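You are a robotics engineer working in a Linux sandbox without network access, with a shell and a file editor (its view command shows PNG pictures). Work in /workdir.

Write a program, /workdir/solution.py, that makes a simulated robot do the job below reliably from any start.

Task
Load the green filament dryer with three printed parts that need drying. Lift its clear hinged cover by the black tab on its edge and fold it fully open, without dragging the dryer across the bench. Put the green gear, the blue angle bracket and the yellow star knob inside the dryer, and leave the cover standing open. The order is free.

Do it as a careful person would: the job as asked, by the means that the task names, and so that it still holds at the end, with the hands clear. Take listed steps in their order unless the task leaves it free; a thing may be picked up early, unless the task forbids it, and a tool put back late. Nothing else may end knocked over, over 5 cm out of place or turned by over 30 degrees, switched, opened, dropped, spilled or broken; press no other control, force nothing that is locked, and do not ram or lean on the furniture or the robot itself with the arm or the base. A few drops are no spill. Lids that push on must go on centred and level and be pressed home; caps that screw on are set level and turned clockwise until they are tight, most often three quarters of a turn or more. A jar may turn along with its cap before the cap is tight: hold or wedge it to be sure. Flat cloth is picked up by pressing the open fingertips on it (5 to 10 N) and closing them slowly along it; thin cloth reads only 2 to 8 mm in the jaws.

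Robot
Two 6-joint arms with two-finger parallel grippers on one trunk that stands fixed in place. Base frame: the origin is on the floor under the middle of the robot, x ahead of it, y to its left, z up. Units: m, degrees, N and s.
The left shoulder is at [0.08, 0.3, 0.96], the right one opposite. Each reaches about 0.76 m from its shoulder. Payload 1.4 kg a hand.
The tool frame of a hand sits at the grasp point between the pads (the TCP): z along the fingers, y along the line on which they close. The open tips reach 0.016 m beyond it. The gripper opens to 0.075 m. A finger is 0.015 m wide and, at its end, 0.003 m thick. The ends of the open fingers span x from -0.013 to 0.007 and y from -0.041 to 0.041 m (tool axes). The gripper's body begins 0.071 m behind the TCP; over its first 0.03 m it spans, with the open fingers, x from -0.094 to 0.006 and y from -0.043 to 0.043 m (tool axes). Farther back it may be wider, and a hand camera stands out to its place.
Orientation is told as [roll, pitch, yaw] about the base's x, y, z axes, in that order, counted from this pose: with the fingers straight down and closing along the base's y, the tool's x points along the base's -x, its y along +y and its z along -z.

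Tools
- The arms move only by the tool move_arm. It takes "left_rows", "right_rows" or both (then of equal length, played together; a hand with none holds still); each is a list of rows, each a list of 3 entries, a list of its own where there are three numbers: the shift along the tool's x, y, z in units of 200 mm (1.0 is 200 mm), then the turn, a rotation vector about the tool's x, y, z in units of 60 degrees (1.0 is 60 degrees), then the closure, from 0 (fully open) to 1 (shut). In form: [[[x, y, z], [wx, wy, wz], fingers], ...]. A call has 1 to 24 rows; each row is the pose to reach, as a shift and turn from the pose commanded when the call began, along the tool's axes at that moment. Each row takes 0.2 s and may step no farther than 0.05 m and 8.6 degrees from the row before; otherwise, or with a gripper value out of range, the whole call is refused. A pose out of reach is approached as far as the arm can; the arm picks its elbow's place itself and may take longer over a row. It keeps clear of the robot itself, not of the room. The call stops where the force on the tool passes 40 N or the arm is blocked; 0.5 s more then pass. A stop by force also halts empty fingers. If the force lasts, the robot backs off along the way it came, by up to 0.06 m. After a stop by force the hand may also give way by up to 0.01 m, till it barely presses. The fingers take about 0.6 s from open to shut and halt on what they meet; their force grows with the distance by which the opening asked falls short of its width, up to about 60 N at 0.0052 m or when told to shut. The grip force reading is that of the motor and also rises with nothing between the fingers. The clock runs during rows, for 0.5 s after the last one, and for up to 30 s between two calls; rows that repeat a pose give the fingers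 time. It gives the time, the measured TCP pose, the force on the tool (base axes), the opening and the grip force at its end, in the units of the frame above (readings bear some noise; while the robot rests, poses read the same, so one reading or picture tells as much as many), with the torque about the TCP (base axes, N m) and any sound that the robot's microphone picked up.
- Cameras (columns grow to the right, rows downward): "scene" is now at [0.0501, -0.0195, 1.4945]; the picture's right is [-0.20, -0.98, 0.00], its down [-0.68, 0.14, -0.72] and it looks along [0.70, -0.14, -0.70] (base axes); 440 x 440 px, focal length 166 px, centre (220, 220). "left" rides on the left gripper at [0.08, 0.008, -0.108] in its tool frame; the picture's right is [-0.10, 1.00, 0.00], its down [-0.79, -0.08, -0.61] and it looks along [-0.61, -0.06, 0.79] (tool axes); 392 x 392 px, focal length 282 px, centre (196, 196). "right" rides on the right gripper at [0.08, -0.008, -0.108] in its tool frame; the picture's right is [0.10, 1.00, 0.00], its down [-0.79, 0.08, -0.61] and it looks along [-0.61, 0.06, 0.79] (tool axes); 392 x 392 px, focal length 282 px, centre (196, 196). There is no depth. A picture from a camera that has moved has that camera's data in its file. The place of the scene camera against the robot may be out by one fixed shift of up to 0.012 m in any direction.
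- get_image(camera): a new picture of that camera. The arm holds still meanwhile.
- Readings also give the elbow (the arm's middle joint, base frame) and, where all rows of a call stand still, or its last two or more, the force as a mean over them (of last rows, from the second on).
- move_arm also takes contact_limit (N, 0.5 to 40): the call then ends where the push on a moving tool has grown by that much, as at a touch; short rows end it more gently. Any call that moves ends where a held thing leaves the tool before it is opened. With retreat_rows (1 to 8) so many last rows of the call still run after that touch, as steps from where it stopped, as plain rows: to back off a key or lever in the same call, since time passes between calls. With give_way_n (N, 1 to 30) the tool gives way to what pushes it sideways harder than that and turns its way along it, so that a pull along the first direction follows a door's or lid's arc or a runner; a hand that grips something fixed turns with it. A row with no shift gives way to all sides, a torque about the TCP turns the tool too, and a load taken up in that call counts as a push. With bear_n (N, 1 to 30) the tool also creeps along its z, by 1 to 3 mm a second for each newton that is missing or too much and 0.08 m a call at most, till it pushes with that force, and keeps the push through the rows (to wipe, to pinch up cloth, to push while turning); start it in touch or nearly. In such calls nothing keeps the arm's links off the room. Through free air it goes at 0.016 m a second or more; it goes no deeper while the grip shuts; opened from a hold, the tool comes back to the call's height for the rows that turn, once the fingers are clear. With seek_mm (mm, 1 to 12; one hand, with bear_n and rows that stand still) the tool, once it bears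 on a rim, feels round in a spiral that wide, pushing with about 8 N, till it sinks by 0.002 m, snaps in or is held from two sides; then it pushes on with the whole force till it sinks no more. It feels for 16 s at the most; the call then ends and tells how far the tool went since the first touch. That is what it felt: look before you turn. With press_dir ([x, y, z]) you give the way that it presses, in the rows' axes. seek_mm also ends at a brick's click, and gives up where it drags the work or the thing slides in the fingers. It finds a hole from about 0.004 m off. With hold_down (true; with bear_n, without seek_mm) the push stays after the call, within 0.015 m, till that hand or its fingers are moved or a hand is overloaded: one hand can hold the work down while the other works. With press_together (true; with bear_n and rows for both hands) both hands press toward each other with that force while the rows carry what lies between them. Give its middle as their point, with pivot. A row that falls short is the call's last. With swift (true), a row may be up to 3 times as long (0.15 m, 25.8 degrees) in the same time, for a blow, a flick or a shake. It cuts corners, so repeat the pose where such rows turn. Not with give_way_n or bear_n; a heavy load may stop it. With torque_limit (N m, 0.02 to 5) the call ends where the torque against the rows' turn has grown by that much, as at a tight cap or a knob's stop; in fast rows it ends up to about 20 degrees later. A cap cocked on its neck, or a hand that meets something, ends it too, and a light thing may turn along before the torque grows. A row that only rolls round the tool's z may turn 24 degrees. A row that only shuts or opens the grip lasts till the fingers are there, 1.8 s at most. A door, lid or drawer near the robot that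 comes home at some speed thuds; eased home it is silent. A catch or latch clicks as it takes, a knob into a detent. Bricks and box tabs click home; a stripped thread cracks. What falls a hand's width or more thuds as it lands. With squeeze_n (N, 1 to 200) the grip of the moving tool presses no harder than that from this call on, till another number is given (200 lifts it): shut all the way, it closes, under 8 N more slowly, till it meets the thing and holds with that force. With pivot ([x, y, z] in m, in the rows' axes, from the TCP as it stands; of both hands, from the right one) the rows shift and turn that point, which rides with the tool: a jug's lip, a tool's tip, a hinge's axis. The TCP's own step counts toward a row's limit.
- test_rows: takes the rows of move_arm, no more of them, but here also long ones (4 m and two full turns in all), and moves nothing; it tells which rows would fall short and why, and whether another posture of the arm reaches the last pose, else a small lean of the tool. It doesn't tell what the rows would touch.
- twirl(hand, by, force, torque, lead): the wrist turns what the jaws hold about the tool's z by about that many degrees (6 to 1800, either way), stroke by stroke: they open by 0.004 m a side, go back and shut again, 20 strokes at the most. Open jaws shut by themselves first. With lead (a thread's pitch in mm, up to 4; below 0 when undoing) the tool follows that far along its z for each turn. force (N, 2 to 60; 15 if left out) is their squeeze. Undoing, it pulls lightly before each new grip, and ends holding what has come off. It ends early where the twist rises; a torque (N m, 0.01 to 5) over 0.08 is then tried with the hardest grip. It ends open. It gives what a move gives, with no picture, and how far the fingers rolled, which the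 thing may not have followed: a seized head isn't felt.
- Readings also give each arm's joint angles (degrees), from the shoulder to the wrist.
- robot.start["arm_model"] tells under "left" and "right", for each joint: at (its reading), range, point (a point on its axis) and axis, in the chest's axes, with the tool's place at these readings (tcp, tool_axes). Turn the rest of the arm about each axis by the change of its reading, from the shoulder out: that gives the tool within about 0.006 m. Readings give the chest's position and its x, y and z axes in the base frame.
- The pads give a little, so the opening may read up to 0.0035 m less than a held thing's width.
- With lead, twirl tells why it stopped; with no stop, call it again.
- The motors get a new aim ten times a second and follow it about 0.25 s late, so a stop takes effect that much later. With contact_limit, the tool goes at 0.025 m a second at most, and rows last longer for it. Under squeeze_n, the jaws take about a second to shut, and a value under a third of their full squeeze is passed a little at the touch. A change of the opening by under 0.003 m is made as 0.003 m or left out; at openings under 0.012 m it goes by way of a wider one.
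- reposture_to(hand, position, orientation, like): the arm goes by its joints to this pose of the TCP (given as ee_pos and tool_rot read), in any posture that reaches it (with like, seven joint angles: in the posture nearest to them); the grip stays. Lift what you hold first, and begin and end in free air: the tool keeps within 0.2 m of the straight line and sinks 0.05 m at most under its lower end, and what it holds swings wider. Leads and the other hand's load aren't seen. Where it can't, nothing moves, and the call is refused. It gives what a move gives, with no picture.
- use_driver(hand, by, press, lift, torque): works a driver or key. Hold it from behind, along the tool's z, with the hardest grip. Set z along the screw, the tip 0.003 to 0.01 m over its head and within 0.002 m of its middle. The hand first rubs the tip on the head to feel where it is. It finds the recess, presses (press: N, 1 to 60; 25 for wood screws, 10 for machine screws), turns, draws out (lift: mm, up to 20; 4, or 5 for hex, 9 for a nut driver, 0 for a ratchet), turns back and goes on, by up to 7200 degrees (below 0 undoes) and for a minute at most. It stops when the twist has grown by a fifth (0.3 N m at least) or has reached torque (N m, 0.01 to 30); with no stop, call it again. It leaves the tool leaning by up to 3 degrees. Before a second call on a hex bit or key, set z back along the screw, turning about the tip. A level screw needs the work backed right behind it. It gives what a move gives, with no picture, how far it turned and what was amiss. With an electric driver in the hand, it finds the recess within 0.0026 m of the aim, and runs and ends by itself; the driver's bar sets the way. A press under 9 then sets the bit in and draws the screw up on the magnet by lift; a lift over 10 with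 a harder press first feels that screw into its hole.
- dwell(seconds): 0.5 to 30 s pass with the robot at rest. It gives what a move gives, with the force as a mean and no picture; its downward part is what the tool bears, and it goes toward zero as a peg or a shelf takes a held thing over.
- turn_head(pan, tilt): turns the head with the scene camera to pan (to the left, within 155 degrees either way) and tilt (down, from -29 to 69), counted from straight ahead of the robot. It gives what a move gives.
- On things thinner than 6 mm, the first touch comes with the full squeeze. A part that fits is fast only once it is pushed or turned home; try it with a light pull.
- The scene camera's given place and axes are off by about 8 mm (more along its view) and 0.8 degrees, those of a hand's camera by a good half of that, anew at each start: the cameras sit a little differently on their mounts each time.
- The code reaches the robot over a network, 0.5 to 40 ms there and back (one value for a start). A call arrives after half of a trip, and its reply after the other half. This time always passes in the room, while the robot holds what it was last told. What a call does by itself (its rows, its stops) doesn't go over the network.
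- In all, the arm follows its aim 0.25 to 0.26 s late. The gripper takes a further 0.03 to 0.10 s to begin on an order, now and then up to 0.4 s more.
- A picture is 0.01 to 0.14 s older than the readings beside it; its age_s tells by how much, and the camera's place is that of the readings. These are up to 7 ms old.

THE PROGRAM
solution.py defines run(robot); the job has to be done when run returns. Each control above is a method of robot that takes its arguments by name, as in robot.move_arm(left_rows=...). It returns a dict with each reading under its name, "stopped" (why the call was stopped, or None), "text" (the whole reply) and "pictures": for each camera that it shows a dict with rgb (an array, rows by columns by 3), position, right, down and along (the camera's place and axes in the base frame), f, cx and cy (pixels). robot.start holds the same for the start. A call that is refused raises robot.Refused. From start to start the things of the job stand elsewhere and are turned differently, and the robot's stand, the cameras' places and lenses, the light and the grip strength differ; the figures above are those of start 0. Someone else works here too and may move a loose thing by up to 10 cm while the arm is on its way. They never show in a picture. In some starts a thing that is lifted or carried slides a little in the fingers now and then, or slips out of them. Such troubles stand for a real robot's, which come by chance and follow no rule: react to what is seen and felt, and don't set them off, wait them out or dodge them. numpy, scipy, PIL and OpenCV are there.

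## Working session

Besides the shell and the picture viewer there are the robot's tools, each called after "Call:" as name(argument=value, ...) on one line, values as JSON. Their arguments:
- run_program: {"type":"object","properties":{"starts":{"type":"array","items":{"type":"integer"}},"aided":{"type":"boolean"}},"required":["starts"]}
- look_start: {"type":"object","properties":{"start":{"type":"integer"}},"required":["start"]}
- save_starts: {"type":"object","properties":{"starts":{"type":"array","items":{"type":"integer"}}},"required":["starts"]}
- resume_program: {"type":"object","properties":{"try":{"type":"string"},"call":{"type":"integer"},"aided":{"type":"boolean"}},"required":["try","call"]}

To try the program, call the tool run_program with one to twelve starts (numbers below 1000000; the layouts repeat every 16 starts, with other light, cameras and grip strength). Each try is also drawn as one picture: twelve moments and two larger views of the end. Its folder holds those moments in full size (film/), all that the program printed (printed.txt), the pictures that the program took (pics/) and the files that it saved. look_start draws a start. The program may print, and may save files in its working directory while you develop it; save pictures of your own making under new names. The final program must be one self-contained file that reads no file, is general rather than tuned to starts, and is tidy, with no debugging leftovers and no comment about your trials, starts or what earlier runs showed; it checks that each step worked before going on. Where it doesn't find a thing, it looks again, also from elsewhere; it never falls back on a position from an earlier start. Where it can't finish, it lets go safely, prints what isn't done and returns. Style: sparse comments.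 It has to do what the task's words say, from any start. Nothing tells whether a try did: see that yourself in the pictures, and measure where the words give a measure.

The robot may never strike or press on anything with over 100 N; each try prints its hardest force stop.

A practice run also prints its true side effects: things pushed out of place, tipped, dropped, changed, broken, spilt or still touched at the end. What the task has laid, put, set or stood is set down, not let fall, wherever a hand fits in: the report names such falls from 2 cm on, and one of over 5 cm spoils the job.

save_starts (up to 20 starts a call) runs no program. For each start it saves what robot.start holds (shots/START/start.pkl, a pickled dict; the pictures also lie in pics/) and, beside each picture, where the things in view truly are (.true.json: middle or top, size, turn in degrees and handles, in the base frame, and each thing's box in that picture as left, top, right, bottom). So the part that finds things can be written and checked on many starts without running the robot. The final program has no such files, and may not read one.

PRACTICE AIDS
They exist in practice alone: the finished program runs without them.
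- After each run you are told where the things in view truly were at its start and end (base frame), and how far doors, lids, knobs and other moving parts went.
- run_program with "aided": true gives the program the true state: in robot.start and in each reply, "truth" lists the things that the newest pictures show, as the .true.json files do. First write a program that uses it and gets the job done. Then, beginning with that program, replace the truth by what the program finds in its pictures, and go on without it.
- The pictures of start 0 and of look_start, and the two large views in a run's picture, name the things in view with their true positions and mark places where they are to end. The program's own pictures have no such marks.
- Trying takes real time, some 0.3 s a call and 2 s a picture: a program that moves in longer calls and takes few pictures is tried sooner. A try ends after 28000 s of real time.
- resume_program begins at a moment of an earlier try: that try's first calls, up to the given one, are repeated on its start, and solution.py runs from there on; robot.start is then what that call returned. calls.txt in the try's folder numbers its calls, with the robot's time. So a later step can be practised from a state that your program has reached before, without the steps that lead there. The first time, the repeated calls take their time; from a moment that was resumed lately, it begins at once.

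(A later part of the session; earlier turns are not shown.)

```bash
cd /workdir && cat src/b_sight.py src/c_models.py
```

```text
def block(low, high, bevel=0.0):
    """Corners of a box given in mm, with rounded edges."""
    corners = np.array(np.meshgrid(*zip(low, high))).reshape(3, -1).T
    out = np.sign(corners - corners.mean(0))
    bulges = [vec(*d) / np.linalg.norm(d) for d in np.ndindex(2, 2, 2) if any(d)]
    return np.unique(np.concatenate([corners + bevel * out * (d - 1) for d in bulges]), axis=0) / 1000


def drum(radius, low, high, x=0.0, y=0.0):
    """Rims of an upright cylinder given in mm."""
    a = np.radians(np.arange(0, 360, 15))
    return np.concatenate([np.c_[x + radius * np.cos(a), y + radius * np.sin(a), z + 0 * a] for z in (low, high)]) / 1000


def key(y, z):
    """A round key on an upright panel."""
    return drum(11, -3, -3)[:, ::-1] + vec(0, y, z) / 1000


def sample(image, pixels):
    u, v = pixels.reshape(-1, pixels.shape[-2], 2).astype(np.float32).transpose(2, 0, 1)
    return cv2.remap(image, u, v, cv2.INTER_LINEAR, borderMode=cv2.BORDER_REPLICATE).reshape(pixels.shape[:-1])


class View:
    """A picture with its camera, and layers in which a thing stands out by about 1."""

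    def __init__(self, picture):
        axes = np.array([picture["right"], picture["down"], picture["along"]]).T
        self.pose = Pose(picture["position"], spin(rotvec(axes)))
        self.f, self.centre = picture["f"], vec(picture["cx"], picture["cy"]) - 0.5
        self.rgb = picture["rgb"]
        r, g, b = cv2.GaussianBlur(self.rgb.astype(np.float32), (0, 0), 0.7).transpose(2, 0, 1)
        level = np.maximum(np.maximum(r, g), b) + 20
        self.layers = {
            "light": 2 * np.log(r + g + b + 45),
            "dark": -2 * np.log(r + g + b + 45),
            "olive": np.clip((g - r) / cv2.GaussianBlur(level, (0, 0), 12), -0.25, 0.25) * 6,
            "red": np.clip((r - g) / level, 0, 1) * 2,
            "green": np.minimum(g - r, 1.5 * (g - b)) / level * 2.2,
            "blue": (b - np.maximum(r, g)) / level * 2,
            "yellow": (np.minimum(r, g) - b - np.abs(r - g) / 2) / level * 3.5,
        }
        self.free = np.pad(np.ones(np.array(r.shape) - 4, np.float32), 2)

    def project(self, points):
        local = (points - self.pose.p) @ self.pose.R
        return self.centre + self.f * local[..., :2] / np.maximum(local[..., 2:], 0.01)

    def at_height(self, pixel, z):
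        ray = self.pose.R @ np.append((pixel - self.centre) / self.f, 1)
        return self.pose.p + ray * (z - self.pose.p[2]) / min(ray[2], -1e-3)

    def spots(self, layer, level, z, smallest, largest):
        """Places at height z of the patches that stand out in a layer and are that wide, the clearest first."""
        image = self.layers[layer]
        count, labels, stats, middles = cv2.connectedComponentsWithStats(np.uint8(image * self.free > level))
        found = []
        for k in range(1, count):
            place = self.at_height(middles[k], z)
            depth = (place - self.pose.p) @ self.pose.R[:, 2]
            width = np.sqrt(stats[k, cv2.CC_STAT_AREA]) * depth / self.f
            if smallest < width < largest and 0.2 < place[0] < 0.9 and abs(place[1]) < 0.8:
                found.append((image[labels == k].mean() * np.sqrt(width), place))
        return [place for _, place in sorted(found, key=lambda item: -item[0])[:6]]

    def mask(self, pieces, grow=0):
        mask = np.zeros(self.free.shape, np.uint8)
        for piece in pieces:
            hull = cv2.convexHull(np.round(self.project(piece) * 8).astype(np.int32))
            cv2.fillConvexPoly(mask, hull, 1, shift=3)
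        return cv2.dilate(mask, np.ones((2 * grow + 1,) * 2, np.uint8)) > 0

    def likeness(self, layer, level, pieces, window):
        """Correlation, within a window, of what stands out in a layer with the pieces' silhouette."""
        window = window & (self.free > 0)
        inside, shown = self.mask(pieces)[window], np.clip(self.layers[layer][window] / level, 0.45, 1.1)
        if inside.sum() < 8 or inside.all() or shown.std() < 0.01:
            return 0.0
        return np.corrcoef(inside, shown)[0, 1]

    def outline(self, pieces, pose, count):
        """Points on the outline of a set of convex pieces, with the outward directions in the picture."""
        hulls = []
        for piece in pieces:
            pixels = self.project(pose(piece))
            order = cv2.convexHull(pixels.astype(np.float32), returnPoints=False)[:, 0]
            side = np.roll(pixels[order], -1, 0) - pixels[order]
            length = np.linalg.norm(side, axis=1) + 1e-9
            hulls.append((piece[order], pixels[order], length, side[:, ::-1] * (1, -1) / length[:, None]))
        step = sum(hull[2].sum() for hull in hulls) / count
        points, normals = [], []
        for hull in hulls:
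            corners, _, length, normal = hull
            along = np.interp(np.arange(step / 2, length.sum(), step), np.r_[0, length.cumsum()], range(len(length) + 1))
            k, share = along.astype(int), along[:, None] % 1
            point = corners[k] * (1 - share) + np.roll(corners, -1, 0)[k] * share
            beyond = self.project(pose(point)) + normal[k]
            keep = np.ones(len(k), bool)
            for other in hulls:
                if other is not hull:
                    keep &= ((beyond[:, None] - other[1]) * other[3]).sum(2).max(1) > 0
            points.append(point[keep])
            normals.append(normal[k][keep])
        return np.concatenate(points), np.concatenate(normals)

    def contrast(self, layer, pixels, normals, width):
        """How much the layer drops outward across each outline point."""
        inner, outer = pixels - width * normals, pixels + width * normals
        drop = sample(self.layers[layer], inner) - sample(self.layers[layer], outer)
        return drop * sample(self.free, inner) * sample(self.free, outer)

    def search(self, marks, pose, spread):
        """The pose within the spread (m and radians) whose outlines fit best, by narrowing random draws."""
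        draw = np.random.default_rng(0)
        mean, root = np.zeros(6), np.eye(6)
        for share in (1.0, 1.0, 0.7, 0.7, 0.5, 0.35, 0.25, 0.2):
            x = mean + draw.standard_normal((1500, 6)) @ root.T
            turns, score = spin(x[:, 3:] * spread[3:]) @ pose.R, -0.002 * (x * x).sum(1)
            for layer, pieces, count in marks:
                points, normals = self.outline(pieces, nudged(pose, mean * spread), count / 2)
                pixels = self.project(points @ turns.transpose(0, 2, 1) + (pose.p + x[:, :3] * spread[:3])[:, None])
                width = max(1.2, share * np.clip(pixels[0].std(0).max() / 2, 2, 8))
                drops = np.clip(self.contrast(layer, pixels, normals, width), -0.3, 1)
                score += 2 * drops.sum(1) / sum(mark[2] for mark in marks)
            best = x[np.argsort(-score)[:30]]
            mean = np.average(best, 0, 1 / np.arange(2, 32))
            root = np.linalg.cholesky(1.5 * (best - mean).T @ (best - mean) / 30 + 0.05 * root @ root.T)
        return nudged(pose, mean * spread)

    def edges(self, marks, pose, reach):
        """Outline points with their outward directions, the edge found near each, and its clearness."""
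        found = []
        offsets = np.arange(-reach, reach + 0.1, 0.25)[:, None]
        for layer, pieces, count in marks:
            points, normals = self.outline(pieces, pose, count)
            pixels = self.project(pose(points))
            drop = self.contrast(layer, pixels + offsets[..., None] * normals, normals, 1.2)
            peak = (drop * (1 - 0.5 * (offsets / reach) ** 2)).argmax(0)
            top = np.maximum(drop[peak, range(len(peak))], 1e-6)
            near = np.maximum(drop - 0.7 * top, 0) * (np.abs(offsets - offsets[peak, 0]) < 2) + 1e-9
            edge = pixels + normals * np.average(offsets + 0 * near, 0, near)[:, None]
            found.append((points, normals, edge, np.clip(top * 4 - 0.3, 0, 1), sample(self.free, pixels)))
        return [np.concatenate(column) for column in zip(*found)]

    def refine(self, marks, pose, guess, spread):
        for reach in (6, 4, 3, 2.5, 2.5, 2.5):
            points, normals, edge, clear, seen = self.edges(marks, pose, reach)
            for _ in range(2):
                trials = [nudged(pose, d) for d in np.r_[[np.zeros(6)], 1e-5 * np.eye(6)]]
                miss = np.array([((self.project(t(points)) - edge) * normals).sum(1) for t in trials])
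                slope = (miss[1:] - miss[0]) * 1e5 * spread[:, None]
                weight = 0.3 * clear / (1 + (3 * miss[0] / reach) ** 2) ** 2
                off = np.r_[pose.p - guess.p, rotvec(pose.R @ guess.R.T)] / spread
                step = np.linalg.solve(slope * weight @ slope.T + np.eye(6), slope * weight @ miss[0] + off)
                pose = nudged(pose, -step * spread)
        return pose, (clear * (np.abs(miss[0]) < 1.2)).sum() / max(seen.sum(), 0.45 * len(seen))

    def fit(self, marks, guess, shift, tilt=0.0, heading=0.0, searches=(1.0, 0.4)):
        """The pose near the guess that lays the marks' outlines on the picture, and the share that fits."""
        spread = np.r_[np.ones(3) * shift, np.radians([tilt, tilt, heading])] + 1e-7
        starts = [guess] + [self.search(marks, guess, spread * scale) for scale in searches]
        return max((self.refine(marks, start, guess, spread) for start in starts), key=lambda found: found[1])


def nudged(pose, x):
    return Pose(pose.p + x[:3], spin(x[3:]) @ pose.R)


# Finger sections in mm: height along the tool's z, front and back edge in x, thickness.
FINGER = np.array([(16, 5.5, -7, 3), (8, 5.5, -13, 5), (-8, 5.5, -25, 8), (-25, 5.5, -45, 15), (-42, 5.5, -94, 22),
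                   (-62, 6, -94, 23)])
OPEN = 0.075

# The dryer's frame sits under the middle of its front face, x to the back; the cover's on the hinge.
BODY = [block((0, -125, 2.7), (44, 125, 70), 5.5), block((44, -125, 2.7), (304, 125, 70), 3)]
DISPLAY = block((-1, -32.6, 20.3), (-1, 49, 39.1))
SWITCH = block((-9.1, 83.4, 15), (-1.8, 98.6, 44.7))
DRYER_MARKS = [("olive", BODY, 200), ("light", [DISPLAY], 80), ("red", [SWITCH], 40)]
DRYER_BOXES = [((0, -125, 0), (57, 125, 70)), ((293, -125, 0), (310, 125, 75)), ((0, 112, 0), (304, 125, 70)),
               ((0, -125, 0), (304, -112, 70)), ((-18, -100, 0), (0, -68, 46)), ((-11, 81, 0), (0, 101, 47))]
HINGE = vec(0.304, 0, 0.070)
TAB = block((-284.5, -28, 8.7), (-259, 28, 17), 2)
COVER_BOXES = [((-260, -125, 0), (0, 125, 53)), ((-286, -29, 8), (-260, 29, 18))]
ON_CATCH, FULLY_OPEN = 2.5, 98.0  # degrees; a cover that has not clicked shut lies on its catch
WELL_FLOOR, DECK = 0.030, 0.070

# The dryer's neighbours on the bench, which the hands have to keep clear of.
START_KEY, LABEL = key(-60, 55), block((-1, -204, 91), (-1, -126, 127))
ENGRAVER_MARKS = [("red", [block((2, -217, 0), (45, 217, 131), 4)], 160), ("green", [START_KEY], 20),
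                  ("red", [key(-110, 55), block((-9, 172, 40), (-2, 188, 70))], 40), ("yellow", [LABEL], 40)]
ENGRAVER_BOXES = [((-2, -222, 0), (50, 222, 134)), ((40, -222, 0), (420, 222, 146)), ((-12, 168, 0), (0, 195, 72)),
                  ((-8, -125, 0), (0, -45, 70)), ((50, -65, 0), (72, 65, 182))]
SPOOL_MARKS = [("dark", [drum(98, 0, 64)], 160)]


def fingers(gap):
    pieces = []
    for side in (1, -1):
        rings = [vec([front, 0, z], [back, 0, z], [front, thick, z], [back, 3, z]) for z, front, back, thick in FINGER]
        rings = [(ring / 1000 + (0, gap / 2, 0)) * (1, side, 1) for ring in rings]
        pieces += [np.r_[a, b] for a, b in zip(rings, rings[1:])]
    return pieces


def hand_balls(gap):
    """Balls on the hand's surface, as x, y, z and radius in its tool frame."""
    balls = [(x, y, z, 0) for x in np.linspace(-94, 6, 8) for y in (-43, -22, 0, 22, 43) for z in (-64, -100)]
    balls += [(-44, 0, -115, 32), (-44, 0, -170, 72), (5, 0, -125, 18), (40, 0, -125, 18)]
    balls += [(77, 7, -118, 21), (77, -7, -118, 21)]
    for z in np.linspace(16, -62, 11):
        front, back, thick = (np.interp(-z, -FINGER[:, 0], FINGER[:, k]) for k in (1, 2, 3))
        for share in np.linspace(0, 1, int((front - back) / 14) + 2):
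            x, y = front + share * (back - front), 500 * gap + thick + share * (3 - thick)
            balls += [(x, y, z, 0), (x, -y, z, 0)]
    return np.array(balls) / 1000


def cover(angle):
    return Pose(HINGE, turn("y", angle))


class Solid:
    """A box in a frame, given in mm, with its upright edges rounded by a radius."""

    def __init__(self, frame, low, high, radius=0.0):
        self.local = (frame @ Pose(np.add(low, high) / 2000)).inv()
        self.half, self.radius = np.subtract(high, low) / 2000, radius / 1000

    @classmethod
    def round(cls, place, radius, height):
        return cls(Pose(place), (-radius, -radius, 0), (radius, radius, height), radius)

    def distance(self, points):
        out = np.abs(self.local(points)) - self.half
        flat, above = out[..., :2] + self.radius, out[..., 2]
        beside = np.linalg.norm(np.maximum(flat, 0), axis=-1) + np.minimum(flat.max(-1), 0) - self.radius
        return np.hypot(np.maximum(beside, 0), np.maximum(above, 0)) + np.minimum(np.maximum(beside, above), 0)


class Grip:
    """Where the fingers close (mm), along which heading (None for any), on what width, how low, and at what cost."""

    def __init__(self, point, heading, width, floor, cost=0.0):
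        self.point, self.width, self.floor = vec(*point) / 1000, width / 1000, floor / 1000
        self.heading, self.cost, self.opening = heading, cost, min(self.width + 0.021, OPEN)


class Lie:
    """One way in which a part can rest, centred on its support, with the grips that it then offers."""

    def __init__(self, pieces, R, period, grips, uncoloured=()):
        corners = np.concatenate([*pieces, *uncoloured]) @ R.T
        low, high = corners.min(0), corners.max(0)
        frame = Pose(-vec(*(low + high)[:2] / 2, low[2]), R)
        self.pieces, self.period = [frame(piece) for piece in pieces], period
        self.grips = grips
        for grip in grips:
            grip.point = frame(grip.point)
        self.corners = corners + frame.p
        self.radius, self.height = np.linalg.norm(self.corners[:, :2], axis=1).max(), high[2] - low[2]


class Part:
    """A printed part: its colour layer and level, its width, its lies, and how it was last seen."""

    def __init__(self, name, layer, level, width, lies):
        self.name, self.layer, self.level, self.width, self.lies = name, layer, level, width, lies
        self.lie, self.pose = lies[0], None

    def solid(self):
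        return Solid.round(self.pose.p, 1000 * self.lie.radius, 1000 * self.lie.height)


def printed_parts():
    flat = np.eye(3)
    gear = [drum(27, 0, 8), drum(8, 8, 16)]
    bracket = [block((-18, -18, 0), (18, 18, 4)), block((-18, -18, 0), (-14, 18, 36))]
    lobes = [drum(5.5, 0, 10.5, 12 * np.cos(a), 12 * np.sin(a)) for a in np.radians(range(0, 360, 72))]
    knob, screw = lobes + [drum(12.5, 0, 10.5), drum(7, 10.5, 17.5)], [drum(3, 17.5, 35)]
    return [
        Part("green gear", "green", 0.6, 0.045, [
            Lie(gear, flat, 20, [Grip((0, 0, 12), None, 16, 8), Grip((0, 0, 5), None, 56, 1, 1.5)])]),
        Part("blue angle bracket", "blue", 0.4, 0.034, [
            Lie(bracket, flat, 360, [Grip((-16, 0, 21), 0, 4, 10), Grip((-16, 0, 18), 90, 36, 9, 0.5),
                                     Grip((-16, 0, 27), 90, 36, 9, 1), *[Grip((-16, y, 26), 0, 4, 10, 0.7) for y in (-11, 11)]]),
            Lie(bracket, turn("x", 90), 360, [Grip((-16, 0, 24), 0, 4, 9), Grip((6, 0, 2), 90, 4, 9)]),
            Lie(bracket, turn("y", 135), 180, [Grip((-16, 0, 2), 90, 36, 4)])]),
        Part("yellow star knob", "yellow", 0.9, 0.028, [
            Lie(knob, flat, 72, [Grip((0, 0, 28), None, 6, 21), Grip((0, 0, 6), None, 34, 1, 1.5)], screw),
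            *[Lie(knob, turn("y", tilt), 360, [Grip((0, 0, 5), 90, 33, 4)], screw) for tilt in (90, 115)]]),
    ]
```

```bash
cd /workdir && cat src/a_arm.py src/d_hand.py
```

```text
"""Open the filament dryer by its tab and put the gear, the bracket and the knob in."""
import re
from collections import namedtuple
from itertools import product, takewhile

import cv2
import numpy as np
from scipy.spatial.transform import Rotation

UP = np.array([0.0, 0.0, 1.0])
TOOL_DOWN = np.diag([-1.0, 1.0, -1.0])
JOINT_SPRING = np.array([80.0, 80.0, 80.0, 10.0, 10.0, 10.0])  # N m per radian
BENCH = 0.85


class Failed(Exception):
    pass


def vec(*values):
    return np.array(values, float)


def turn(axes, *degrees):
    angles = degrees if len(axes) > 1 else degrees[0]
    return Rotation.from_euler(axes, angles, degrees=True).as_matrix()


def rotvec(R):
    return Rotation.from_matrix(R).as_rotvec()


def spin(w):
    return Rotation.from_rotvec(w).as_matrix()


def wrap(degrees, period=360.0):
    return (degrees + period / 2) % period - period / 2


def aim(yaw, lean, side=0.0):
    """Tool axes: fingers down, tipped away from the camera by lean, heading yaw."""
    return turn("xyz", side, -lean, yaw) @ TOOL_DOWN


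class Pose:
    def __init__(self, p, R=None):
        self.p = np.array(p, float)
        self.R = np.eye(3) if R is None else R

    def __matmul__(self, other):
        return Pose(self.p + self.R @ other.p, self.R @ other.R)

    def __call__(self, points):
        return np.asarray(points, float) @ self.R.T + self.p

    def inv(self):
        return Pose(-self.R.T @ self.p, self.R.T)

    def shifted(self, d):
        return Pose(self.p + d, self.R)

    def yaw(self):
        return np.degrees(np.arctan2(self.R[1, 0], self.R[0, 0]))

    def gap_to(self, other):
        return np.linalg.norm(other.p - self.p), np.degrees(np.linalg.norm(rotvec(self.R.T @ other.R)))


def holding(point, place, R):
    """The tool pose with axes R that puts the tool's point at place."""
    return Pose(place - R @ point, R)


def line(a, b, step=0.03, angle=7.0):
    d, w = a.gap_to(b)
    n = int(max(1, np.ceil(d / step), np.ceil(w / angle)))
    axis = rotvec(a.R.T @ b.R)
    return [Pose(a.p + (b.p - a.p) * k / n, a.R @ spin(axis * k / n)) for k in range(1, n + 1)]


class Chain:
    """An arm as heading, three pitches, a side swing and a roll (degrees)."""

    def __init__(self, model, chest):
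        at, limit = np.array(model["at"]), np.array(model["range"])
        point, axis = np.array(model["point"]), np.array(model["axis"])
        self.base = np.array(chest) + vec(point[0, 0], point[0, 1], point[1, 2])
        self.out = np.linalg.norm((point[1] - point[0])[:2])
        wrist = point[5] + axis[5] * ((point[6] - point[5]) @ axis[5])
        links = np.diff([point[1], point[3], point[4], wrist], axis=0)
        self.length = np.linalg.norm(links, axis=1)
        self.tcp = np.array(model["tool_axes"]) @ (model["tcp"] - wrist) * vec(1, 0, 1)
        bend = np.degrees(np.arccos(links[0] @ links[1] / self.length[0] / self.length[1]))
        self.low = vec(-140, limit[1, 0], 0, limit[4, 0] + at[3] - bend, -85, -108)
        self.high = vec(140, limit[1, 1], limit[3, 1] - at[3] + bend, limit[4, 1] + at[3] - bend, 85, 108)

    def joints(self, pose):
        """For a pose beyond reach, the arm stretched out toward it."""
        w = pose.p - pose.R @ self.tcp - self.base
        heading = np.degrees(np.arctan2(w[1], w[0]))
        M = turn("z", -heading) @ pose.R @ TOOL_DOWN
        pitch = np.pi + np.arctan2(M[0, 2], M[2, 2])
        swing, roll = np.arcsin(np.clip(-M[1, 2], -1, 1)), np.arctan2(M[1, 0], M[1, 1])
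        a, b, c = self.length
        r, z = np.hypot(w[0], w[1]) - self.out - c * np.sin(pitch), w[2] - c * np.cos(pitch)
        elbow = np.arccos(np.clip((r * r + z * z - a * a - b * b) / (2 * a * b), -1, 1))
        shoulder = np.arctan2(r, z) - np.arctan2(b * np.sin(elbow), a + b * np.cos(elbow))
        return vec(heading, *np.degrees([shoulder, elbow, pitch - shoulder - elbow, swing, roll]))

    def slack(self, pose):
        """Degrees left to the nearest joint limit; a nearly straight elbow counts as one."""
        q = self.joints(pose)
        return min((q - self.low - vec(0, 0, 12, 0, 0, 0)).min(), (self.high - q).min())

    def frames(self, q):
        Z = turn("z", q[0])
        pitch = np.radians(np.cumsum(q[1:4]))
        links = self.length[:, None] * np.c_[np.sin(pitch), 0 * pitch, np.cos(pitch)]
        points = self.base + np.cumsum(np.r_[[[0, 0, 0], [self.out, 0, 0]], links], axis=0) @ Z.T
        link = Z @ turn("y", q[1:4].sum() - 180)
        R = link @ turn("x", q[4]) @ turn("z", q[5]) @ TOOL_DOWN
        axes = np.array([UP, Z[:, 1], Z[:, 1], Z[:, 1], link[:, 0], -R[:, 2]])
        return Pose(points[4] + R @ self.tcp, R), points[[0, 1, 2, 3, 4, 4]], axes

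    def pose(self, q):
        return self.frames(q)[0]

    def jacobian(self, q, point):
        pose, points, axes = self.frames(q)
        return np.cross(axes, pose(point) - points).T

    def loaded(self, pose, point, force):
        """The aim at which the springy joints exert force at the tool's point, held at pose."""
        q = self.joints(pose)
        return self.pose(q + np.degrees(self.jacobian(q, point).T @ force / JOINT_SPRING))

    def sweep(self, a, b, step=0.035, angle=7.5):
        """Poses from a to b with all joints turning evenly."""
        qa, qb = self.joints(a), self.joints(b)
        fine = [self.pose(q) for q in np.linspace(qa, qb, 7)]
        d, w = np.max([u.gap_to(v) for u, v in zip(fine, fine[1:])], axis=0) * 6
        n = int(max(1, np.ceil(d / step), np.ceil(w / angle)))
        return [self.pose(q) for q in np.linspace(qa, qb, n + 1)[1:]]


class Hand:
    """An arm driven in true places: its joint readings are corrected by their estimated offsets."""

    def __init__(self, robot, side):
        self.robot, self.side, self.other = robot, side, None
        self.sign = 1 if side == "left" else -1
        self.chain = Chain(robot.start["arm_model"][side], robot.start["chest position"])
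        self.parked = Pose([0.20, self.sign * 0.52, 1.05], aim(self.sign * 45, 25))
        self.offsets = np.zeros(6)
        self.closure = 0.0
        self.read(robot.start)
        self.command = self.reading
        view = View(robot.start["pictures"][side])
        self.mount = self.told_mount = self.reading.inv() @ view.pose
        self.backdrop, self.calibrated = view.rgb, False

    def read(self, reply):
        key = self.side + "_"
        self.reading = Pose(reply[key + "ee_pos"], turn("xyz", *reply[key + "tool_rot"]) @ TOOL_DOWN)
        self.gap, self.squeeze = reply[key + "finger_gap"], reply[key + "grasp_force"]

    def corrected(self, pose, way=1):
        q = self.chain.joints(pose)
        return self.chain.pose(q + way * self.offsets) @ self.chain.pose(q).inv() @ pose

    @property
    def pose(self):
        return self.corrected(self.reading)

    @property
    def aim(self):
        return self.corrected(self.command)

    def slack(self, pose):
        return min(self.chain.slack(pose), self.chain.slack(self.corrected(pose, -1)))

    def heading_to(self, place):
        x, y, _ = place - self.chain.base
        return np.degrees(np.arctan2(y, x))

    def raised(self, pose, height):
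        """The pose so much higher, its fingers tipped outward as far as the arm needs to reach it."""
        axis = turn("z", self.heading_to(pose.p))[:, 1]
        for tip in range(0, 25 if height > 0 else 1, 4):
            higher = Pose(pose.p + height * UP, spin(-np.radians(tip) * axis) @ pose.R)
            if self.chain.slack(higher) > 8:
                break
        return higher

    def rows(self, poses):
        steps = [self.command.inv() @ pose for pose in poses]
        return [[(step.p / 0.2).tolist(), (np.degrees(rotvec(step.R)) / 60).tolist(), self.closure] for step in steps]

    def follow(self, poses, **options):
        return play({self: poses}, **options)

    def straight(self, goal, step=0.03, **options):
        return self.follow(line(self.aim, goal, step), **options)

    def swing(self, goal):
        return self.follow(self.chain.sweep(self.aim, goal) + [goal])

    def shift(self, goal, step=0.012, **options):
        """Go straight to the goal, aiming off by as much as the arm now trails its aim."""
        aim, pose = self.aim, self.pose
        return self.straight(Pose(goal.p + aim.p - pose.p, aim.R @ pose.R.T @ goal.R), step, **options)

    def settle(self, goal, within=0.002, tries=4):
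        for _ in range(tries):
            distance, angle = self.pose.gap_to(goal)
            if distance < within and angle < 1.5:
                break
            if not self.shift(goal):
                return False
        return True

    def grip(self, gap, **options):
        self.closure = float(np.clip(1 - gap / OPEN, 0, 1))
        return self.follow([self.aim] * 2, **options)

    def calibrate(self, picture):
        """Find where the camera sits from the open fingers, which stay dark in every picture."""
        self.backdrop = np.maximum(self.backdrop, picture["rgb"])
        view = View(dict(picture, rgb=self.backdrop))
        view.pose = self.told_mount
        view.free[int(0.62 * len(view.free)):] = 0
        ends = [piece for piece in fingers(OPEN) if piece[:, 2].min() > -0.03]
        tool, share = view.fit([("dark", ends, 300)], Pose([0, 0, 0]), 0.005, 0.5, 0.5)
        if share > 0.6:
            self.mount = tool.inv() @ self.told_mount
        self.calibrated = share > 0.75

    def look(self):
        picture = self.robot.get_image(camera=self.side)["pictures"][self.side]
        if not self.calibrated and self.gap > 0.074:
            self.calibrate(picture)
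        view = View(picture)
        self.reading = view.pose @ self.told_mount.inv()
        view.pose = self.pose @ self.mount
        view.free[view.mask([self.pose(piece) for piece in fingers(self.gap)], 3)] = 0
        view.free[int(0.72 * len(view.free)):] = 0
        return view


def play(paths, **options):
    """Move the hands through their poses together; False if the robot was stopped or fell short."""
    paths = {hand: [hand.corrected(pose, -1) for pose in poses] for hand, poses in paths.items()}
    for hand, poses in paths.items():
        paths[hand] = [step for a, b in zip([hand.command] + poses, poses) for step in line(a, b, 0.048, 8.4)]
    count = max(len(poses) for poses in paths.values())
    for first in range(0, count, 24):
        parts = {hand: (poses + poses[-1:] * count)[first:min(first + 24, count)] for hand, poses in paths.items()}
        reply = hand.robot.move_arm(**{hand.side + "_rows": hand.rows(part) for hand, part in parts.items()}, **options)
        # A call ends at a row that is out of reach, and that arm is then told to stay; a stop tells both to stay.
        short = {key.split()[0]: int(re.search(r"\d+", text)[0]) for key, text in reply.items() if "out of reach" in key}
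        for each in (hand, hand.other):
            each.read(reply)
            if reply["stopped"] or each.side in short:
                each.command = each.reading
            elif each in parts:
                each.command = parts[each][:min(short.values(), default=24)][-1]
        if reply["stopped"] or short:
            return False
    return True


class Survey:
    """Kalman estimate of the dryer's place on the bench and of both arms' joint offsets."""

    def __init__(self, hands, dryer):
        self.hands = hands
        self.state = np.r_[np.zeros(12), dryer.p[:2], dryer.yaw()]
        self.cov = np.diag(np.r_[[1.2, 1.2, 0.8, 1.5, 1.6, 2.5] * 2, 0.014, 0.014, 0.8] ** 2)
        for k, hand in enumerate(hands):
            hand.offsets = self.state[6 * k:6 * k + 6]

    @staticmethod
    def place(state):
        return Pose([state[12], state[13], BENCH], turn("z", state[14]))

    @property
    def dryer(self):
        return self.place(self.state)

    def moved_to(self, dryer):
        self.state[12:] = *dryer.p[:2], dryer.yaw()
        self.cov[12:], self.cov[:, 12:] = 0, 0
        self.cov[12:, 12:] = np.diag(vec(0.02, 0.02, 3) ** 2)

    def update(self, hand, seen):
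        """Take in the dryer's pose as this hand sees it; False if it does not agree with what is known."""
        q, k = hand.chain.joints(hand.reading), 6 * self.hands.index(hand)
        measured = seen.inv() @ hand.pose

        def miss(state):
            tool = self.place(state).inv() @ hand.chain.pose(q + state[k:k + 6])
            return np.r_[(measured.p - tool.p) / 0.002, np.degrees(rotvec(measured.R @ tool.R.T)) / 0.5]

        error = miss(self.state)
        slope = np.array([error - miss(self.state + d) for d in 1e-4 * np.eye(15)]).T * 1e4
        inverse = np.linalg.inv(slope @ self.cov @ slope.T + np.eye(6))
        if error @ inverse @ error > 35:
            return False
        gain = self.cov @ slope.T @ inverse
        self.state += gain @ error
        self.cov -= gain @ slope @ self.cov
        return True
```

```bash
cd /workdir && cat src/f_cover.py src/h_run.py
```

```text
PINCH = vec(-0.003, 0, 0.008)  # tool point that holds the tab
CORNER = vec(0.004, 0, 0.015)  # lowest corner of a leaning hand's fingertips
TIP = vec(0, 0, 0.016)
TAB_SIDE, TAB_FACE = vec(-0.277, 0, 0.015), vec(-0.274, 0, 0.0087)
TAB_WIDTH = 0.056
COVER_JOB = "opening the cover"
MOST_LAG = 0.102  # an arm that trails its aim by more is stopped as blocked


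class Cover:
    """Opens the cover: one hand holds the dryer down while the other works the tab."""

    def __init__(self, room):
        self.room, self.dryer = room, room.dryer
        top = room.dryer(cover(FULLY_OPEN)(TAB_FACE))
        self.puller, self.holder = sorted(room.hands, key=lambda hand: np.linalg.norm(top - hand.chain.base))
        self.bearing = None

    def angle_of(self, place, on_cover):
        """The cover's angle at which its point comes nearest to a place."""
        x, _, z = self.dryer.inv()(place) - HINGE
        return np.degrees(np.arctan2(z, -x) - np.arctan2(on_cover[2], -on_cover[0]))

    def on_tab(self, angle):
        lean = np.interp(angle, [0, 15, 30, 60, 82], [42, 45, 60, 88, 106])
        return holding(PINCH, self.dryer(cover(angle)(TAB_SIDE)), self.dryer.R @ aim(0, lean))

    def behind_tab(self, angle, distance=0.0):
        """Shut fingertips before the tab's underside, pointing away from the shoulder for the longest reach."""
        place = self.dryer(cover(angle)(TAB_FACE - distance * UP))
        return holding(TIP, place, aim(self.puller.heading_to(place), np.interp(angle, [50, 82], [80, 104])))

    def pressing(self, force):
        """Press on the dryer's top, and forward against the other hand's pull."""
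        way = self.dryer.R @ vec(0.4, -0.1 * self.holder.sign, -1)
        rest = self.holder.corrected(self.bearing)
        aims = (self.holder.chain.loaded(rest, CORNER, f * way) for f in np.arange(force, 0, -0.5))
        return next(pose for pose in aims if rest.gap_to(pose)[0] < MOST_LAG)

    def pulling(self, rest, force):
        """Pull up, and the more toward the robot, where the arm is stiffer, the harder the pull."""
        for back in np.arange(0.45, 0.9, 0.05):
            pose = self.puller.chain.loaded(rest, PINCH, self.dryer.R @ vec(-back, 0.1 * self.puller.sign, 1) * force)
            if rest.gap_to(pose)[0] < MOST_LAG:
                return pose
        return None

    def hold_down(self):
        """Steep enough for the fingertips to grip, and rolled so that the hand's wide side clears the cover."""
        hand, room = self.holder, self.room
        spot = vec(0.016, hand.sign * 0.100, DECK)
        R = aim(-hand.sign * 15, 37, -hand.sign * 9) @ turn("z", -hand.sign * 57)
        room.face_dryer(hand)
        hand.swing(room.dryer @ holding(CORNER, spot + vec(-0.04, 0, 0.045), R))
        dryer = room.sight_dryer(hand, spot)
        hand.closure = 1.0
        hand.swing(dryer @ holding(CORNER, spot + 0.03 * UP, R))
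        hand.settle(dryer @ holding(CORNER, spot + 0.012 * UP, R), 0.004)
        hand.shift(dryer @ holding(CORNER, spot - 0.004 * UP, R), 0.005)
        self.bearing = hand.command
        hand.straight(self.pressing(4), 0.006)
        if abs(dryer.inv()(hand.pose(CORNER))[2] - DECK) > 0.012:
            raise Failed("the holding hand missed the dryer's top")

    def take_tab(self):
        hand, room, tab = self.puller, self.room, cover(0)(TAB_SIDE)
        room.face_dryer(hand)
        self.dryer = room.dryer
        hand.swing(self.on_tab(room.angle).shifted(self.dryer.R @ vec(-0.030, 0, 0.018)))
        for away in (vec(-0.012, 0, 0.007), vec(0, 0, 0)):
            self.dryer = room.sight_dryer(hand, tab)
            hand.settle(self.on_tab(room.angle).shifted(self.dryer.R @ away))
        hand.grip(0, squeeze_n=45)
        if not self.has_tab():
            raise Failed("the fingers missed the tab")
        self.dryer = self.dryer.shifted(hand.pose(PINCH) - self.dryer(cover(room.angle)(TAB_SIDE)))

    def has_tab(self):
        return abs(self.puller.gap - TAB_WIDTH) < 0.005

    def track(self):
        self.room.angle = max(self.angle_of(self.puller.pose(PINCH), TAB_SIDE), 0)

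    def unlatch(self):
        """Pull and press ever harder until the catch lets go."""
        hand, rest = self.puller, self.puller.aim
        for force in range(8, 40, 2):
            pull, press = self.pulling(rest, force), self.pressing(force - 2)
            went = pull and play({hand: line(hand.aim, pull, 0.01), self.holder: line(self.holder.aim, press, 0.015)})
            if not self.has_tab():
                raise Failed("the tab slipped from the fingers")
            if self.angle_of(hand.pose(PINCH), TAB_SIDE) > self.room.angle + 3.2:
                return self.track()
            if not went:
                break
        raise Failed("the cover's catch did not let go")

    def swing_up(self):
        hand = self.puller
        arc = [self.on_tab(angle) for angle in np.arange(self.room.angle + 2, FULLY_OPEN - 1, 2)]
        arc = list(takewhile(lambda pose: hand.slack(pose) > 4, arc))
        play({hand: line(hand.aim, arc[0], 0.015), self.holder: line(self.holder.aim, self.pressing(8), 0.015)}, squeeze_n=25)
        hand.follow(arc[1:] + arc[-1:] * 3)
        hand.straight(hand.aim.shifted((hand.pose.p - hand.aim.p) * vec(0, 1, 1)))
        self.track()
        if not self.has_tab() or self.room.angle < 75:
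            raise Failed("the cover did not come up")

    def stays_short(self):
        """Let go of the tab, and feel whether it is still there or the cover has leaned back on its stop."""
        self.puller.grip(OPEN)
        if self.room.angle < FULLY_OPEN - 3:
            self.room.robot.dwell(seconds=1)
            self.puller.grip(0, squeeze_n=10)
            if self.has_tab():
                self.puller.grip(OPEN)
                return True
        self.room.angle = FULLY_OPEN
        return False

    def fold_back(self):
        """Push the tab on, to just short of the stop, with the shut fingertips."""
        hand, angle = self.puller, self.room.angle
        hand.grip(0, squeeze_n=25)
        if hand.gap > 0.01:
            raise Failed("the cover came along with the fingers")
        hand.straight(self.behind_tab(angle, 0.03), 0.015)
        hand.settle(self.behind_tab(angle, 0.01), 0.003)
        arc = [self.behind_tab(a) for a in np.arange(angle, FULLY_OPEN - 1, 1.0)]
        hand.follow(list(takewhile(lambda pose: hand.slack(pose) > -4, arc)) or [hand.aim])
        self.room.angle = FULLY_OPEN

    def back_off(self, hand):
        """Upward first, so that the fingers do not drag what they overhang."""
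        back = vec(-0.055, 0, 0.012 if hand.aim.p[2] > BENCH + 0.2 else 0.045)
        hand.straight(hand.aim.shifted(0.012 * UP), 0.01)
        hand.straight(hand.aim.shifted(self.dryer.R @ back), 0.015)

    def withdraw(self):
        """Ease off any push or pull, open the fingers and back both hands away."""
        for hand in (self.puller, self.holder):
            if hand.aim.gap_to(hand.pose)[0] > 0.015:
                hand.straight(hand.pose, 0.012)
            if hand is self.puller and hand.gap > 0.03:
                hand.grip(OPEN)
            if hand.aim.p[0] > 0.3:
                self.back_off(hand)
            hand.closure = 0.0

    def lift(self):
        self.hold_down()
        self.take_tab()
        self.unlatch()
        self.swing_up()
        if self.stays_short():
            self.back_off(self.puller)
            self.fold_back()

    def push(self):
        """Finish a cover that has stuck part of the way up."""
        self.room.angle -= 3
        self.room.travel(self.puller, self.behind_tab(self.room.angle, 0.06))
        self.fold_back()


def cover_angle(room, view):
    """How far the cover stands open, by where on its arc the tab shows; as last known if it does not show."""
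    arc = view.project(np.array([room.dryer(cover(angle)(TAB_SIDE)) for angle in range(99)]))
    for guess, low, high in ((FULLY_OPEN, 91, 98), (80, 62, 90), (68, 62, 90), (0, 0, 3)):
        seen, share = view.fit([("dark", [TAB], 80)], room.dryer @ cover(guess), 0.004 + guess / 16000, 0.3, 0.3, [1])
        angle = np.linalg.norm(arc - view.project(seen(TAB_SIDE)), axis=1).argmin()
        if share > 0.7 and low <= angle <= high:
            return guess if guess in (0, FULLY_OPEN) else angle
    return room.angle


def open_cover(room):
    """Returns a view of the bench with the cover standing open."""
    trouble = "it does not stay open"
    for attempt in range(5):
        view = room.overview()
        room.angle = cover_angle(room, view)
        if room.angle == FULLY_OPEN:
            return view
        if attempt < 4:
            job = Cover(room)
            try:
                job.push() if room.angle > 15 else job.lift()
            except Failed as reason:
                trouble = reason
            job.withdraw()
    raise Failed(f"the cover is not open: {trouble}")


def load_dryer(room, loaders, undone):
    """Open the cover and put the parts in; then look over the bench, and see again to whatever is amiss."""
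    view = open_cover(room)
    del undone[COVER_JOB]
    for loader in loaders:
        loader.part.pose = next((Pose(place) for place in loader.spots(view)), None)
    for _ in range(2):
        for loader in loaders:
            try:
                loader.stow()
                undone.pop(loader.job, None)
            except Failed as reason:
                undone[loader.job] = reason
        undone[COVER_JOB] = "it was not seen standing open at the end"
        view = open_cover(room)
        del undone[COVER_JOB]
        loaders = [each for each in loaders if each.job in undone or not any(map(room.in_well, each.spots(view)))]
        if not loaders:
            break


def run(robot):
    room = Room(robot)
    loaders = [Loader(room, part) for part in room.parts]
    undone = dict.fromkeys([COVER_JOB] + [loader.job for loader in loaders], "the work stopped before it")
    try:
        room.start()
        load_dryer(room, loaders, undone)
    except (Failed, robot.Refused) as reason:
        print(f"Stopped: {reason}.")
    for job, reason in undone.items():
        print(f"Not done: {job} ({reason}).")
```

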